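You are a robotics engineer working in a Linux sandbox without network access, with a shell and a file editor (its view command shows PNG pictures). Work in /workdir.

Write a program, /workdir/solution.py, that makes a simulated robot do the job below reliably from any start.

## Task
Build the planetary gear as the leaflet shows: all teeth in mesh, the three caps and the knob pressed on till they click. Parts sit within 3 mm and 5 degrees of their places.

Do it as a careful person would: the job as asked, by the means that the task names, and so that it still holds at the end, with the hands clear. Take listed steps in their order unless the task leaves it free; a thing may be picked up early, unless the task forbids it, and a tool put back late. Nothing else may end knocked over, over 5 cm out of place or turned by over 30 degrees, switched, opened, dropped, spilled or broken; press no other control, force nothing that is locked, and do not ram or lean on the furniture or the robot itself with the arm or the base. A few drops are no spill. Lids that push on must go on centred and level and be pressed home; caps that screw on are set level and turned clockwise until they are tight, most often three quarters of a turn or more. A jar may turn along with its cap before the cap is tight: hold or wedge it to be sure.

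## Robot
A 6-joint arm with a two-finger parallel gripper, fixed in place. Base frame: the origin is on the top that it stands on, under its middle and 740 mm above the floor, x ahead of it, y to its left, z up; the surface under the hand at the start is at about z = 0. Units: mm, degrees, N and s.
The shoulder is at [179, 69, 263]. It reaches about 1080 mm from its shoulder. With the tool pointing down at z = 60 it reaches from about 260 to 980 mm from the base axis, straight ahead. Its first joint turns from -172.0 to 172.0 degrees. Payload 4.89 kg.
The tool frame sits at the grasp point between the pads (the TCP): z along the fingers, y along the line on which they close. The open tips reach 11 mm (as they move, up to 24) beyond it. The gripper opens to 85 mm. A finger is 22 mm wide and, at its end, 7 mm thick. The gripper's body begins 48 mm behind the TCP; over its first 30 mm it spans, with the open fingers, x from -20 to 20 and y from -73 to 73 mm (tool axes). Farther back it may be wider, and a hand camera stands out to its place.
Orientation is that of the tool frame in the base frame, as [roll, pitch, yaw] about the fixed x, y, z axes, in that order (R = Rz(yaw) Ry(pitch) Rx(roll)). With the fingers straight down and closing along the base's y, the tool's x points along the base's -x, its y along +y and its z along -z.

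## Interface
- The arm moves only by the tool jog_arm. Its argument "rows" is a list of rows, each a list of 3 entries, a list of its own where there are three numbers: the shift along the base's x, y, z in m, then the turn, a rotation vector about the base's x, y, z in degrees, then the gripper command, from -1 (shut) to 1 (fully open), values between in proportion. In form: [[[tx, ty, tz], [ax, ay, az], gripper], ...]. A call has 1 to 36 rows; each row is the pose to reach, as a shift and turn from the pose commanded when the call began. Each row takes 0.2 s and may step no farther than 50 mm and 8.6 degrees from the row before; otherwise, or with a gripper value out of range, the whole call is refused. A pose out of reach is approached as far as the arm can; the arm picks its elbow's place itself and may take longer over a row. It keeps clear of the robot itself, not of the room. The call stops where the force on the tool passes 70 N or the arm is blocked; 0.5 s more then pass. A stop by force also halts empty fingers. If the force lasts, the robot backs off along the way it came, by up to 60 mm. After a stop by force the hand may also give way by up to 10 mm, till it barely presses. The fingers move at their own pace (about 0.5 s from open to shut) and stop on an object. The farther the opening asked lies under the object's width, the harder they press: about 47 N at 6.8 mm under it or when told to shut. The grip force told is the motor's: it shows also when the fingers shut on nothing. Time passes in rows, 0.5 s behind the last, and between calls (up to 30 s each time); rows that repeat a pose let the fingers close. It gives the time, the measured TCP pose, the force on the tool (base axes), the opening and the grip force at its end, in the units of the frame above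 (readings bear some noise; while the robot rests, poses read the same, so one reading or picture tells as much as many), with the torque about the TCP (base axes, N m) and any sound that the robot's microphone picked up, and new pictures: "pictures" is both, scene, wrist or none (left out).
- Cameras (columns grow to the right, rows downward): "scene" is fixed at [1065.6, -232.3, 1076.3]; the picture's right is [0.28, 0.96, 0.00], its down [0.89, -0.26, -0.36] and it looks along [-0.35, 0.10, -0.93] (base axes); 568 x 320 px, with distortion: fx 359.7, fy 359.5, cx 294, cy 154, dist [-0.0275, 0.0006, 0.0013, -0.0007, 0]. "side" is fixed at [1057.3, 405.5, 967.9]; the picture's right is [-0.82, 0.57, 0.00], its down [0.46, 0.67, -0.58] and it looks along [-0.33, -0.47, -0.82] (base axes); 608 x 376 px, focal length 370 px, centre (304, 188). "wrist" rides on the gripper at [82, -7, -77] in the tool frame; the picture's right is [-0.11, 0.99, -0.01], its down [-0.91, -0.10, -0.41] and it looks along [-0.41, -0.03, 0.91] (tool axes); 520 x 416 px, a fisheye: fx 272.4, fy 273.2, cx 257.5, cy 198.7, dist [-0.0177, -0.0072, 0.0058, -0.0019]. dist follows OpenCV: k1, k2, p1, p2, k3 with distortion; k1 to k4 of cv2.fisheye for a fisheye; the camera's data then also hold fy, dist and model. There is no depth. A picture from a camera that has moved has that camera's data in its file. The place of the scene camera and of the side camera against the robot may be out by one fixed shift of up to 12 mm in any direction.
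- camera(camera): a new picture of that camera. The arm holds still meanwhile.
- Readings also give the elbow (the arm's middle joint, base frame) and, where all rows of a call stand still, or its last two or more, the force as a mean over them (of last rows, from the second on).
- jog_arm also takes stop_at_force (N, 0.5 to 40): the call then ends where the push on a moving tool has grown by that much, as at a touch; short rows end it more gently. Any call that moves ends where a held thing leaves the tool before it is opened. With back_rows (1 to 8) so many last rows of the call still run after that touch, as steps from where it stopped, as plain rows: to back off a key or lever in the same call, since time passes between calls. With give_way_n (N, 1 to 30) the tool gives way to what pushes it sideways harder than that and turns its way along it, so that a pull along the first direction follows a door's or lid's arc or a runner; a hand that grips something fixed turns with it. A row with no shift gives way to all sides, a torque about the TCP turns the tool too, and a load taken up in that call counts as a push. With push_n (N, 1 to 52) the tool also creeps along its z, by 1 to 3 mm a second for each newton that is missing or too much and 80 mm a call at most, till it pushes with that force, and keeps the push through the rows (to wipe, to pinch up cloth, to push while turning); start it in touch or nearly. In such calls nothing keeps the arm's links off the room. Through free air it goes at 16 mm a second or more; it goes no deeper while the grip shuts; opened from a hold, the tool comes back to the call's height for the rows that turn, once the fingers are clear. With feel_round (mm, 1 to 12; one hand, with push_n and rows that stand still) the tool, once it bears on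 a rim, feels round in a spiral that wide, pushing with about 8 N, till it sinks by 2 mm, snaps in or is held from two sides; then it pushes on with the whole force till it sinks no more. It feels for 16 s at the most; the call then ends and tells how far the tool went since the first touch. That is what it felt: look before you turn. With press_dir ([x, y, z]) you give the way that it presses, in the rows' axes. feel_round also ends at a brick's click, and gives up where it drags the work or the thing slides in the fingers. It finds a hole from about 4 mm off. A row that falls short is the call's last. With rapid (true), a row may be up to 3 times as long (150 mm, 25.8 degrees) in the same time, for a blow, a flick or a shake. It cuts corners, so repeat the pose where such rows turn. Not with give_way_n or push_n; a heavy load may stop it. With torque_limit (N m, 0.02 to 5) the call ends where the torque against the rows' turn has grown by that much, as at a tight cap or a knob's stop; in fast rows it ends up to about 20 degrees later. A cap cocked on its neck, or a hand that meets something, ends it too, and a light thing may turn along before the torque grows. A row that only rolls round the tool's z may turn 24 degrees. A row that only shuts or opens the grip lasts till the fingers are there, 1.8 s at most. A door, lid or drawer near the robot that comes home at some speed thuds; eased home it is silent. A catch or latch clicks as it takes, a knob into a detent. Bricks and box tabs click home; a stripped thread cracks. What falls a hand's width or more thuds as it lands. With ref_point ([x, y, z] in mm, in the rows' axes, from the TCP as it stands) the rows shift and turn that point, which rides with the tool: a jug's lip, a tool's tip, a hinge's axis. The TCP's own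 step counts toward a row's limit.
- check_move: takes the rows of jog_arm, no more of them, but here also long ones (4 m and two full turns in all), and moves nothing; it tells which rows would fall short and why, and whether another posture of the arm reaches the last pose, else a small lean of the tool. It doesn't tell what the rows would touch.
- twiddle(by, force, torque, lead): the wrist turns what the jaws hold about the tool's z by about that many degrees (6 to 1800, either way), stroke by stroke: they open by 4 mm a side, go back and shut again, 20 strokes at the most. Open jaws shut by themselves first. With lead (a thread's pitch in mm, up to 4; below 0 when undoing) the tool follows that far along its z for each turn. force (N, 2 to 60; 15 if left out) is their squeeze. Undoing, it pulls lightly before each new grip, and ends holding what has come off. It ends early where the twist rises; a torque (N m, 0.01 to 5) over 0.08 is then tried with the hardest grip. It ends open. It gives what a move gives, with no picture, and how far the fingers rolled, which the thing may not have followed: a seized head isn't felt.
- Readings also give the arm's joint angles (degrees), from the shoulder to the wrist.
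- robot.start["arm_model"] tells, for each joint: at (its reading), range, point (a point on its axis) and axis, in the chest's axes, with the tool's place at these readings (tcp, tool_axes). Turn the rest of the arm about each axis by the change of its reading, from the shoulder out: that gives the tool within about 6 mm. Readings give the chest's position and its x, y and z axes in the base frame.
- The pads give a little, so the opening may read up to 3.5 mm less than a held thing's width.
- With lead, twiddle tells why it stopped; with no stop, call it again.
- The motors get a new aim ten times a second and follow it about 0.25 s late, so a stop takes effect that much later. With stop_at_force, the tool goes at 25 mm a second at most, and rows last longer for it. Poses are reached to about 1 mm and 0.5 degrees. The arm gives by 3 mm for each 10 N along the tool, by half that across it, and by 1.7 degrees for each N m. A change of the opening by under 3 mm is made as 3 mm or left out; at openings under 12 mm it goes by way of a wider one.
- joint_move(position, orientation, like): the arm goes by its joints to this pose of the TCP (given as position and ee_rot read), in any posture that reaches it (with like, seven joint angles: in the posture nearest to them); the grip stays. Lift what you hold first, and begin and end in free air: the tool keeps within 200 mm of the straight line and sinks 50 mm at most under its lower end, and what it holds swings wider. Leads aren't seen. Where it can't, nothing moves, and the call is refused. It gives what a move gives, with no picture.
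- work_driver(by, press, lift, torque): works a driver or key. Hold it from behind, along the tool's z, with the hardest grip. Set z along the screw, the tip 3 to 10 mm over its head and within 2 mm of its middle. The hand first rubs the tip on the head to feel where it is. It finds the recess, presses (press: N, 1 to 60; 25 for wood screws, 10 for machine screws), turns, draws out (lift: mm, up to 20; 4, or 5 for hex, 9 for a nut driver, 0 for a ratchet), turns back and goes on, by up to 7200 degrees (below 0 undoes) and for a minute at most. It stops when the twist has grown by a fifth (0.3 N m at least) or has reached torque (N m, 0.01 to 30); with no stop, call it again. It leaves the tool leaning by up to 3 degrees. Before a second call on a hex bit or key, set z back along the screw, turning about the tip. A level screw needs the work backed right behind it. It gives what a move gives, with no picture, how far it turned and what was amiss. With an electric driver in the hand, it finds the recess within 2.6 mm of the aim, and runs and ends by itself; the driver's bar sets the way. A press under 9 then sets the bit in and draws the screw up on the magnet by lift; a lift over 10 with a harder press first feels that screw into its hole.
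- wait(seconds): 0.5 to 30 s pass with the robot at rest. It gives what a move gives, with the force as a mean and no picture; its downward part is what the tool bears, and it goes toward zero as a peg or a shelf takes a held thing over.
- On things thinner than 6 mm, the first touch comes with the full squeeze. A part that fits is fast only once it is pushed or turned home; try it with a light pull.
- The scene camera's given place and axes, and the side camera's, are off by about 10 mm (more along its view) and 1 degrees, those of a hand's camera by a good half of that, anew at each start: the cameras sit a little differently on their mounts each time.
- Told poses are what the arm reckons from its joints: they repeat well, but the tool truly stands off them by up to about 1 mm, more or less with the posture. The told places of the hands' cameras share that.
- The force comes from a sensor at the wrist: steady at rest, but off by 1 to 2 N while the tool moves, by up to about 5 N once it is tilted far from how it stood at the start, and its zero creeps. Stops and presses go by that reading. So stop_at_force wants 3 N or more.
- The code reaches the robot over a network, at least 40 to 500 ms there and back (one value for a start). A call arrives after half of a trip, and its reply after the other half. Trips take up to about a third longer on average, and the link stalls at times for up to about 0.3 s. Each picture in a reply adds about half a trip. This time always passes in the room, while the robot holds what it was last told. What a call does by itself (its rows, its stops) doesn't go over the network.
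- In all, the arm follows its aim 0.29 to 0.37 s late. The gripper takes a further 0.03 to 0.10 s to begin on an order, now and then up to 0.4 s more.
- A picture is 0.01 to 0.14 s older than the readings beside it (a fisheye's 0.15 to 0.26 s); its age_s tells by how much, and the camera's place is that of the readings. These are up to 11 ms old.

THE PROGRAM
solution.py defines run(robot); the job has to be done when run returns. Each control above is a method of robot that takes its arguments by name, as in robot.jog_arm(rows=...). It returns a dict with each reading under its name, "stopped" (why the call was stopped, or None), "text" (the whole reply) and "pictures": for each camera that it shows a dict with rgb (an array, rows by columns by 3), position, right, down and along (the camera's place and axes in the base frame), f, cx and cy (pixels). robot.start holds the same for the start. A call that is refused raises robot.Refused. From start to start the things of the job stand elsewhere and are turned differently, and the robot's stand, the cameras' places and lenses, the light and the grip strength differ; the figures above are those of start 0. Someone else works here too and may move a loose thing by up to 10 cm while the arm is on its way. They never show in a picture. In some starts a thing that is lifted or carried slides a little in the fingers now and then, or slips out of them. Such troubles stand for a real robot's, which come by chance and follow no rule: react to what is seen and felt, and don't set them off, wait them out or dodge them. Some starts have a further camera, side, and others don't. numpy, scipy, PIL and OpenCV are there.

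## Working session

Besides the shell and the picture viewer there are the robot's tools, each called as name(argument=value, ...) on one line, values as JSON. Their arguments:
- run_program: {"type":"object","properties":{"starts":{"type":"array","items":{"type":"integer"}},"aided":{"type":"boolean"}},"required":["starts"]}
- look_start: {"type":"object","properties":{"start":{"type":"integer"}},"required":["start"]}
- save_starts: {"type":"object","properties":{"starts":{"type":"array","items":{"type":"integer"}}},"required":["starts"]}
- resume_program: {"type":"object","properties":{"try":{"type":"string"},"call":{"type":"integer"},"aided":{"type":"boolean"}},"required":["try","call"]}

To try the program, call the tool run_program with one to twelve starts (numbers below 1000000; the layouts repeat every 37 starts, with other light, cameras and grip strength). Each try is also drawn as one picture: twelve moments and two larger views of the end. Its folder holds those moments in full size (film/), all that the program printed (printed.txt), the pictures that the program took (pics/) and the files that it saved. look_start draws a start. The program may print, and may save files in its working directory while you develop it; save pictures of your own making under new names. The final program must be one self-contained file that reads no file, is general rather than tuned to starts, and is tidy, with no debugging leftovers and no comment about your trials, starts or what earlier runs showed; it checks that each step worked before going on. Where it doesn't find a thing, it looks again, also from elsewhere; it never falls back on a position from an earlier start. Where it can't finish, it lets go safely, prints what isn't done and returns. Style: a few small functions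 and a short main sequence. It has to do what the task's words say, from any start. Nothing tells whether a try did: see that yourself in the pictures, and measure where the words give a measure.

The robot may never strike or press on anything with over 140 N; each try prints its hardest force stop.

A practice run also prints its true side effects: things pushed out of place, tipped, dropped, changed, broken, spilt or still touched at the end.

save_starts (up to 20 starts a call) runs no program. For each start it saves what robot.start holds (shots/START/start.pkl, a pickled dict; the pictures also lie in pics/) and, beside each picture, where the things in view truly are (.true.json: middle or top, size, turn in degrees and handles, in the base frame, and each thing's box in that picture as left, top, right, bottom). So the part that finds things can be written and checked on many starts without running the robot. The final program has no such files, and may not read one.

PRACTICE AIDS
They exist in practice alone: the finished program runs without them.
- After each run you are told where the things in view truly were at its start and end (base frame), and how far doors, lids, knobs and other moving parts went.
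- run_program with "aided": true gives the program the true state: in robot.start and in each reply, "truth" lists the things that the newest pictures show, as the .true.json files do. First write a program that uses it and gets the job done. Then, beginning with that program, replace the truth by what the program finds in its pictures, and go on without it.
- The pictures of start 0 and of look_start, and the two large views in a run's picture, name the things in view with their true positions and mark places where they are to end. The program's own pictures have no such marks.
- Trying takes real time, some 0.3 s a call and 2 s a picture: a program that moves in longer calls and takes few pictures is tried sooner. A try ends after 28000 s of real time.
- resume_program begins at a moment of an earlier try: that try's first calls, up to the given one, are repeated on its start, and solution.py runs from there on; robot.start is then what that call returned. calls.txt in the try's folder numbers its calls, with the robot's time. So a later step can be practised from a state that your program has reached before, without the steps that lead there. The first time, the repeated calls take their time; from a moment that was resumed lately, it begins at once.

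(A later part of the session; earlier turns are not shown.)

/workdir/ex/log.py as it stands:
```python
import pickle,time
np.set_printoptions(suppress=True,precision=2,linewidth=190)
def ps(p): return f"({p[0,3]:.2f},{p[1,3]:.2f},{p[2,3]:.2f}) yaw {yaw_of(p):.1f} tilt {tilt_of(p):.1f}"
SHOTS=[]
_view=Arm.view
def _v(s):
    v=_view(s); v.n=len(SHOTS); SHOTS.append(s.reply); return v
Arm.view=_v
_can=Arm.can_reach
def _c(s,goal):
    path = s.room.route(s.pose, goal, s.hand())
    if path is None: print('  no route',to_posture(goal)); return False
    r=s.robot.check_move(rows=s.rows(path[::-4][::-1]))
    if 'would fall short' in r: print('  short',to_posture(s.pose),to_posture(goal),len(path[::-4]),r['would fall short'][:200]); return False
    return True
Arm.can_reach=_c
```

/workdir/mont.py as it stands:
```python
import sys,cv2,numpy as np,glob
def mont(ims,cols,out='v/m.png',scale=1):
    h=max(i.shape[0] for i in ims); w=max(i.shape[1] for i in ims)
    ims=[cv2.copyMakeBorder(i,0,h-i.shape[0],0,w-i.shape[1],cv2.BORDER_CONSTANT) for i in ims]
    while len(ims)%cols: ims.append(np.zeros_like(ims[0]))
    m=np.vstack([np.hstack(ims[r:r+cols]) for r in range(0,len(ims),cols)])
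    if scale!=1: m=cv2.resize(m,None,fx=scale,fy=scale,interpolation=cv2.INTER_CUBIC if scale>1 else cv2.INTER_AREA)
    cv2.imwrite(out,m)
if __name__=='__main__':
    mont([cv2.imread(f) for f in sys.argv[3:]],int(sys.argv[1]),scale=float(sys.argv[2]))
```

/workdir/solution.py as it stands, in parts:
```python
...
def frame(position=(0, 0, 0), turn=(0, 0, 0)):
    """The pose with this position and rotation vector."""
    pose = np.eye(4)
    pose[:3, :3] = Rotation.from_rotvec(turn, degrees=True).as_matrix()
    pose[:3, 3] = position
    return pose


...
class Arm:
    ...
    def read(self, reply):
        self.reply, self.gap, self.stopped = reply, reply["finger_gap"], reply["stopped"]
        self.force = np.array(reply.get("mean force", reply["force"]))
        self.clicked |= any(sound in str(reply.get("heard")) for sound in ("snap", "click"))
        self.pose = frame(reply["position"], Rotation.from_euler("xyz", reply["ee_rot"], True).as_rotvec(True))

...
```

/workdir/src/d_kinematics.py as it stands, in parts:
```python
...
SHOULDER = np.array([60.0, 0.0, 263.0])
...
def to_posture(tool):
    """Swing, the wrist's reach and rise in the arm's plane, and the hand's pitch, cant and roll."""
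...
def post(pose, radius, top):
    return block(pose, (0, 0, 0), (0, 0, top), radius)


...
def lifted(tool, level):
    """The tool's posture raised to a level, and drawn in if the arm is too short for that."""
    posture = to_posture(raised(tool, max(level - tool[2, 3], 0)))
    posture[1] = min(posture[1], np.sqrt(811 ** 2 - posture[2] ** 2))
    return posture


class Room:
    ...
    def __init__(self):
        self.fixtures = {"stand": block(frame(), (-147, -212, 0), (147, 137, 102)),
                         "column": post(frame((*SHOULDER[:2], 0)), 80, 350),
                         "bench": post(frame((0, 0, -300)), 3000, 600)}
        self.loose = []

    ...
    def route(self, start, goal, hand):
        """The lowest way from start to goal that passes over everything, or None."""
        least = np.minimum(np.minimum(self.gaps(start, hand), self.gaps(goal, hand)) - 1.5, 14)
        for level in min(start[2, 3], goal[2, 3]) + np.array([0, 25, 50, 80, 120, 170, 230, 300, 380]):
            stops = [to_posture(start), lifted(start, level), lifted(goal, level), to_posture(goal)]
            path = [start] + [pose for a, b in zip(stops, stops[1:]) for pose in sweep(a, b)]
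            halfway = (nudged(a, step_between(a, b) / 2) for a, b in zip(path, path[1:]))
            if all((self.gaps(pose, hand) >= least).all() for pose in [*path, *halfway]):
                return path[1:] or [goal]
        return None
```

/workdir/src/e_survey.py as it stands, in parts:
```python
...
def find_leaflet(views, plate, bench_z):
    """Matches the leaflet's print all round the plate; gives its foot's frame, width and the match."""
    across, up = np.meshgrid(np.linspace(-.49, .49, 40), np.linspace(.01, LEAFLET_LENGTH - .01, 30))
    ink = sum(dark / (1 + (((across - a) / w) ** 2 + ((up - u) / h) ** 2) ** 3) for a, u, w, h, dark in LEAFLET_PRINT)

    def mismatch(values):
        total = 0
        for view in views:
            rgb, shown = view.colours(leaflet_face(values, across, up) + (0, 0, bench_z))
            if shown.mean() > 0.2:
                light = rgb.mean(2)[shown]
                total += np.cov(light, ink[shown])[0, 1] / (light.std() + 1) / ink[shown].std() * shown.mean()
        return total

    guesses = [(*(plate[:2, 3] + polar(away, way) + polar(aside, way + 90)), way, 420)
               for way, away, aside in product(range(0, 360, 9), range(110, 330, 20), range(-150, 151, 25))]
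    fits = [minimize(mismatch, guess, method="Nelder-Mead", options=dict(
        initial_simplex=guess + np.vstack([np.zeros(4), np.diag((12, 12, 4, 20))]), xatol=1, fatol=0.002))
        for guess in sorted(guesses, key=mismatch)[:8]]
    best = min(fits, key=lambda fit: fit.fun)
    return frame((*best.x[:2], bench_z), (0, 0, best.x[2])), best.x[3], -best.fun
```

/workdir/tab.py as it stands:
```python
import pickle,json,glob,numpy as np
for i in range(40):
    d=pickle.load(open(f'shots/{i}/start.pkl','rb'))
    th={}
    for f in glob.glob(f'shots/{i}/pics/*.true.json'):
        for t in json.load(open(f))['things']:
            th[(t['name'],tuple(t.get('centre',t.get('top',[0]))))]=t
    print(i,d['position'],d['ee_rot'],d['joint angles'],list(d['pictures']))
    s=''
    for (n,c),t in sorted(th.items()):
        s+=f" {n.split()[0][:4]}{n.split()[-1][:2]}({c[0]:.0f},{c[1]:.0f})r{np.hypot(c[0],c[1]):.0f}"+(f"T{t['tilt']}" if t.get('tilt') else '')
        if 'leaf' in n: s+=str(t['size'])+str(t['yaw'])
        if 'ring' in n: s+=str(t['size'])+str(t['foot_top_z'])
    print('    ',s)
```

run_program(starts=[7], aided=true)

```text
start 7: the program crashed; ended at 5 s after 29 calls; force stops 0; side effects: none; picture: runs/009_start7/film.png
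truly, at the start (base frame, mm): ring gear middle [427.0, -794.0, 0.0], turned -60.0 degrees; planet gear middle [210.0, -345.0, 5.0], turned 164.0 degrees; planet gear middle [30.0, -608.0, 5.0], turned -37.0 degrees; planet gear middle [57.0, -489.0, 5.0], turned -151.0 degrees; sun gear middle [149.0, -470.0, 25.0], turned 168.0 degrees; planet carrier middle [-23.0, -276.0, -2.0], turned -161.0 degrees; axle cap middle [289.0, -829.0, 0.0], turned -153.0 degrees; axle cap middle [290.0, -723.0, 0.0], turned 20.0 degrees; axle cap middle [344.0, -561.0, 0.0], turned -131.0 degrees; drive knob middle [183.0, -707.0, 5.0], turned -79.0 degrees
truly, at the end (base frame, mm): ring gear middle [427.0, -794.0, 0.0], turned -60.0 degrees; planet gear middle [210.0, -345.0, 5.0], turned 164.0 degrees; planet gear middle [30.0, -608.0, 5.0], turned -37.0 degrees; planet gear middle [57.0, -489.0, 5.0], turned -151.0 degrees; sun gear middle [149.0, -470.0, 25.0], turned 168.0 degrees; planet carrier middle [-23.0, -276.0, -2.0], turned -161.0 degrees; axle cap middle [289.0, -829.0, 0.0], turned -153.0 degrees; axle cap middle [290.0, -723.0, 0.0], turned 20.0 degrees; axle cap middle [344.0, -561.0, 0.0], turned -131.0 degrees; drive knob middle [183.0, -707.0, 5.0], turned -79.0 degrees
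 meet the robot's body; short by 34.0 mm and 2.0 degrees; another posture of the arm reaches the last pose)
  short [-127.67  691.04  418.6    -0.     -0.   -127.67] [ -95.62  537.65  338.33   -5.86    8.11 -126.04] 4 row 1, 2, 3, 4 (row 1: the arm would meet the robot's body; short by 33.0 mm and 2.0 degrees; another posture of the arm reaches the last pose)
  short [-127.67  691.04  418.6    -0.     -0.   -127.67] [-85.58 502.12 339.    -0.    -0.    94.42] 7 row 1, 2, 3, 4, 5, 6, 7 (row 1: the arm would meet the robot's body; short by 16.0 mm and 5.0 degrees; another posture of the arm reaches the last pose)
  short [-127.67  691.04  418.6    -0.     -0.   -127.67] [ -78.03  483.26  326.14    3.12   -9.5  -108.29] 5 row 1, 2, 3, 4, 5 (row 1: the arm would meet the robot's body; short by 72.0 mm and 3.0 degrees; another posture of the arm reaches the last pose)
  short [-127.67  691.04  418.6    -0.     -0.   -127.67] [ -96.95  508.08  334.69   -3.77    9.27 -112.25] 4 row 1, 2, 3, 4 (row 1: the arm would meet the robot's body; short by 35.0 mm and 1.0 degrees; another posture of the arm reaches the last pose)
  short [-127.67  691.04  418.6    -0.     -0.   -127.67] [-85.63 504.55 339.    -0.    -0.   109.37] 7 row 1, 2, 3, 4, 5, 6, 7 (row 1: the arm would meet the robot's body; short by 64.0 mm and 19.0 degrees; another posture of the arm reaches the last pose)
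  short [-127.67  691.04  418.6    -0.     -0.   -127.67] [ -80.87  436.97  318.04    7.79   -6.29 -141.3 ] 5 row 1, 2, 3, 4, 5 (row 1: the arm would meet the robot's body; short by 35.0 mm and 3.0 degrees; another posture of the arm reaches the last pose)
  short [-127.67  691.04  418.6    -0.     -0.   -127.67] [ -93.85  564.25  341.28   -7.56    6.56 -139.29] 4 row 1, 2, 3, 4 (row 1: the arm would meet the robot's body; short by 68.0 mm and 5.0 degrees; another posture of the arm reaches the last pose)
Traceback (most recent call last):
  File "solution.py", line 674, in run
    v=arm.look_at((*guess,0),360,-10); score,plate,scale=match_plate(v,guess); print('guess',guess,score,ps(plate),scale)
  File "solution.py", line 641, in look_at
    raise Trouble("the camera cannot get to a place that it has to see")
<run_path>.Trouble: the camera cannot get to a place that it has to see
```

```bash
cd /workdir && ls runs/009_start7/pics; python3 mont.py 2 1.3 runs/009_start7/pics/00[234]_*.png runs/009_start7/film/00*.png; python3 tab.py | grep -v axleca | awk '{print $1,$8}' | tr '\n' ' '
```

```text
000_scene.json
000_scene.png
000_side.json
000_side.png
000_wrist.json
000_wrist.png
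002_scene.json
002_scene.png
003_side.json
003_side.png
004_wrist.json
004_wrist.png
0 [-59.8, 1 [41.0, 2 [1.5, 3 [-35.9, 4 [-78.7, 5 [-51.3, 6 [49.8, 7 [-127.7, 8 [45.5, 9 [-18.4, 10 [-35.3, 11 [-20.5, 12 [-65.0, 13 [2.1, 14 [21.4, 15 [5.9, 16 [4.2, 17 [23.8, 18 [-18.0, 19 [1.8, 20 [-21.6, 21 [-5.0, 22 [-90.5, 23 [-52.6, 24 [1.9, 25 [15.4, 26 [-41.4, 27 [-31.4, 28 [17.3, 29 [-4.8, 30 [-3.8, 31 [-70.2, 32 [-17.2, 33 [-60.8, 34 [-56.7, 35 [8.0, 36 [-6.8, 37 [-23.6, 38 [-47.8, 39 [-72.0, 
```

View /workdir/v/m.png

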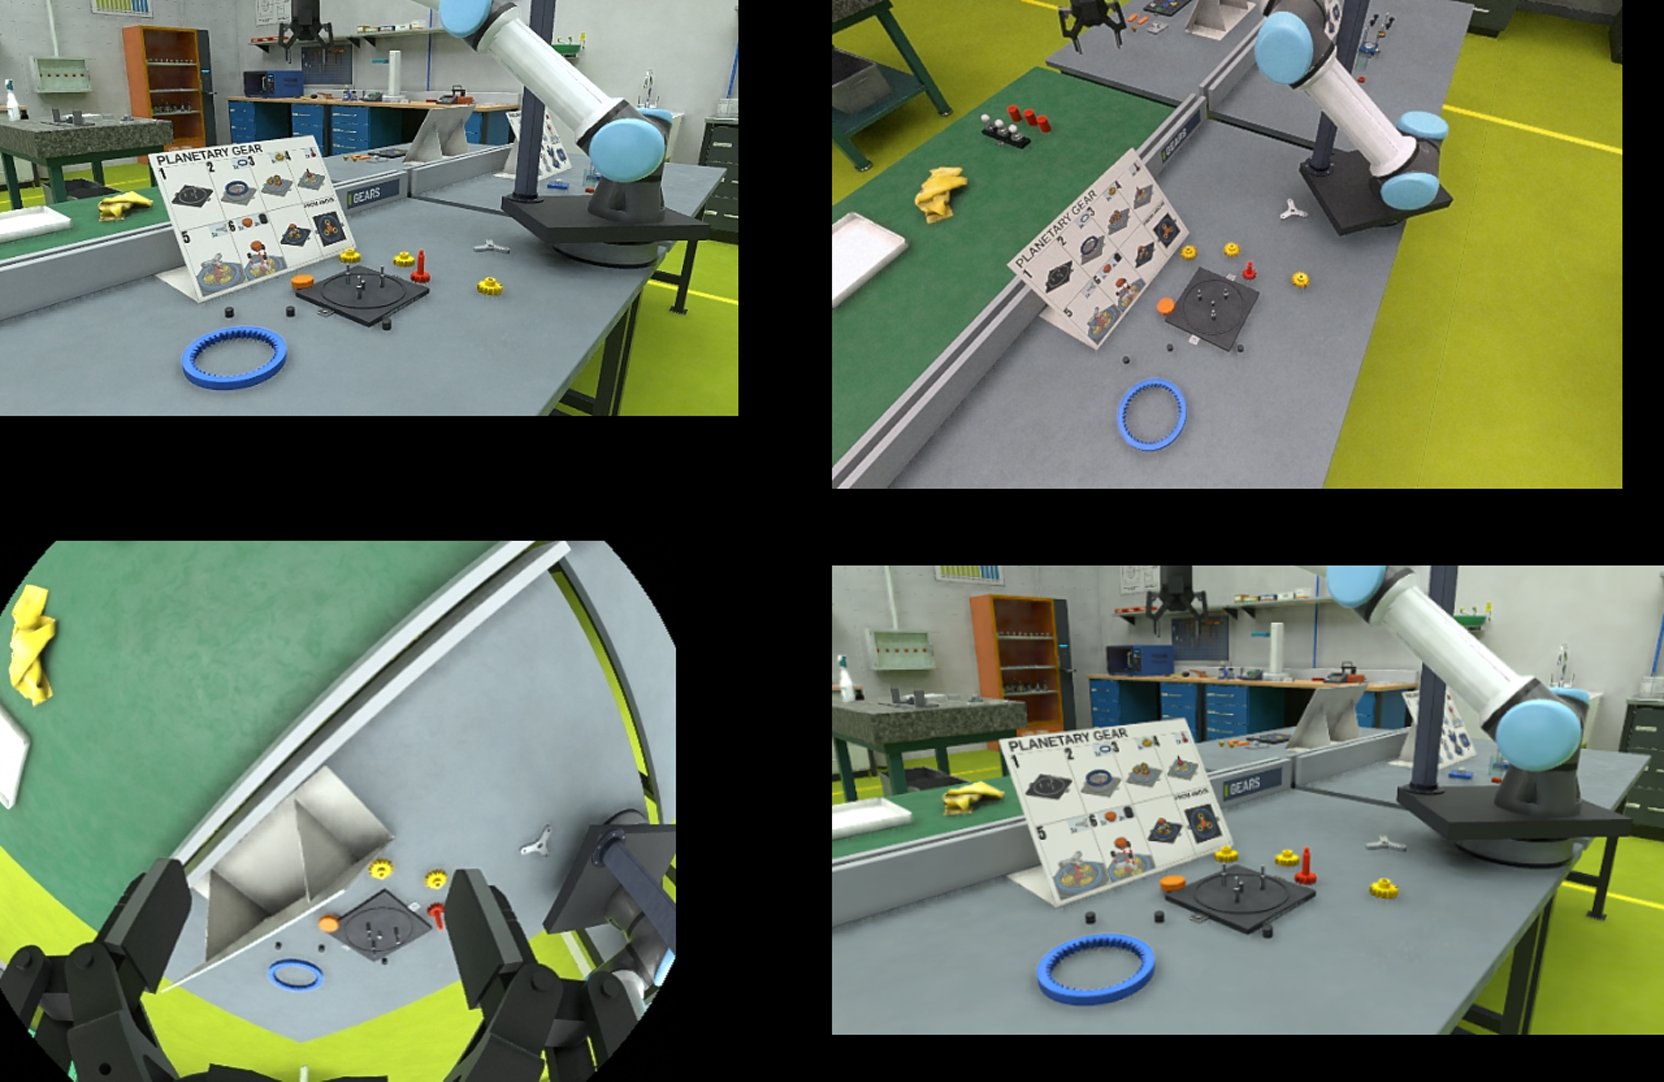

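```bash
cd /workdir && python3 - <<'E'
s=open('src/d_kinematics.py').read()
s=s.replace('''                         "column": post(frame((*SHOULDER[:2], 0)), 80, 350),
''','''                         "column": post(frame((*SHOULDER[:2], 0)), 80, 350),
                         "pole": post(frame((-90, -170, 0)), 36, 1500),
''')
s=s.replace('''        for level in min(start[2, 3], goal[2, 3]) + np.array([0, 25, 50, 80, 120, 170, 230, 300, 380]):
            stops = [to_posture(start), lifted(start, level), lifted(goal, level), to_posture(goal)]
''','''        for order, lift in product(range(3), (0, 25, 50, 80, 120, 170, 230, 300, 380)):
            up, over = (lifted(pose, min(start[2, 3], goal[2, 3]) + lift) for pose in (start, goal))
            corner = (up, np.r_[over[0], up[1:]], np.r_[up[0], over[1:]])[order]
            stops = [to_posture(start), up, corner, over, to_posture(goal)]
''')
open('src/d_kinematics.py','w').write(s)
s=open('src/e_survey.py').read()
s=s.replace('''    def mismatch(values):
        total = 0
        for view in views:''','''    def mismatch(values, views=views):
        total = 0
        for view in views:''').replace("sorted(guesses, key=mismatch)[:8]","sorted(guesses, key=lambda values: mismatch(values, views[:1]))[:8]")
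open('src/e_survey.py','w').write(s)
E
cat src/[a-y]_*.py ex/log.py ex/e6.py > solution.py; mkdir -p bak
```

```text
(no output)
```

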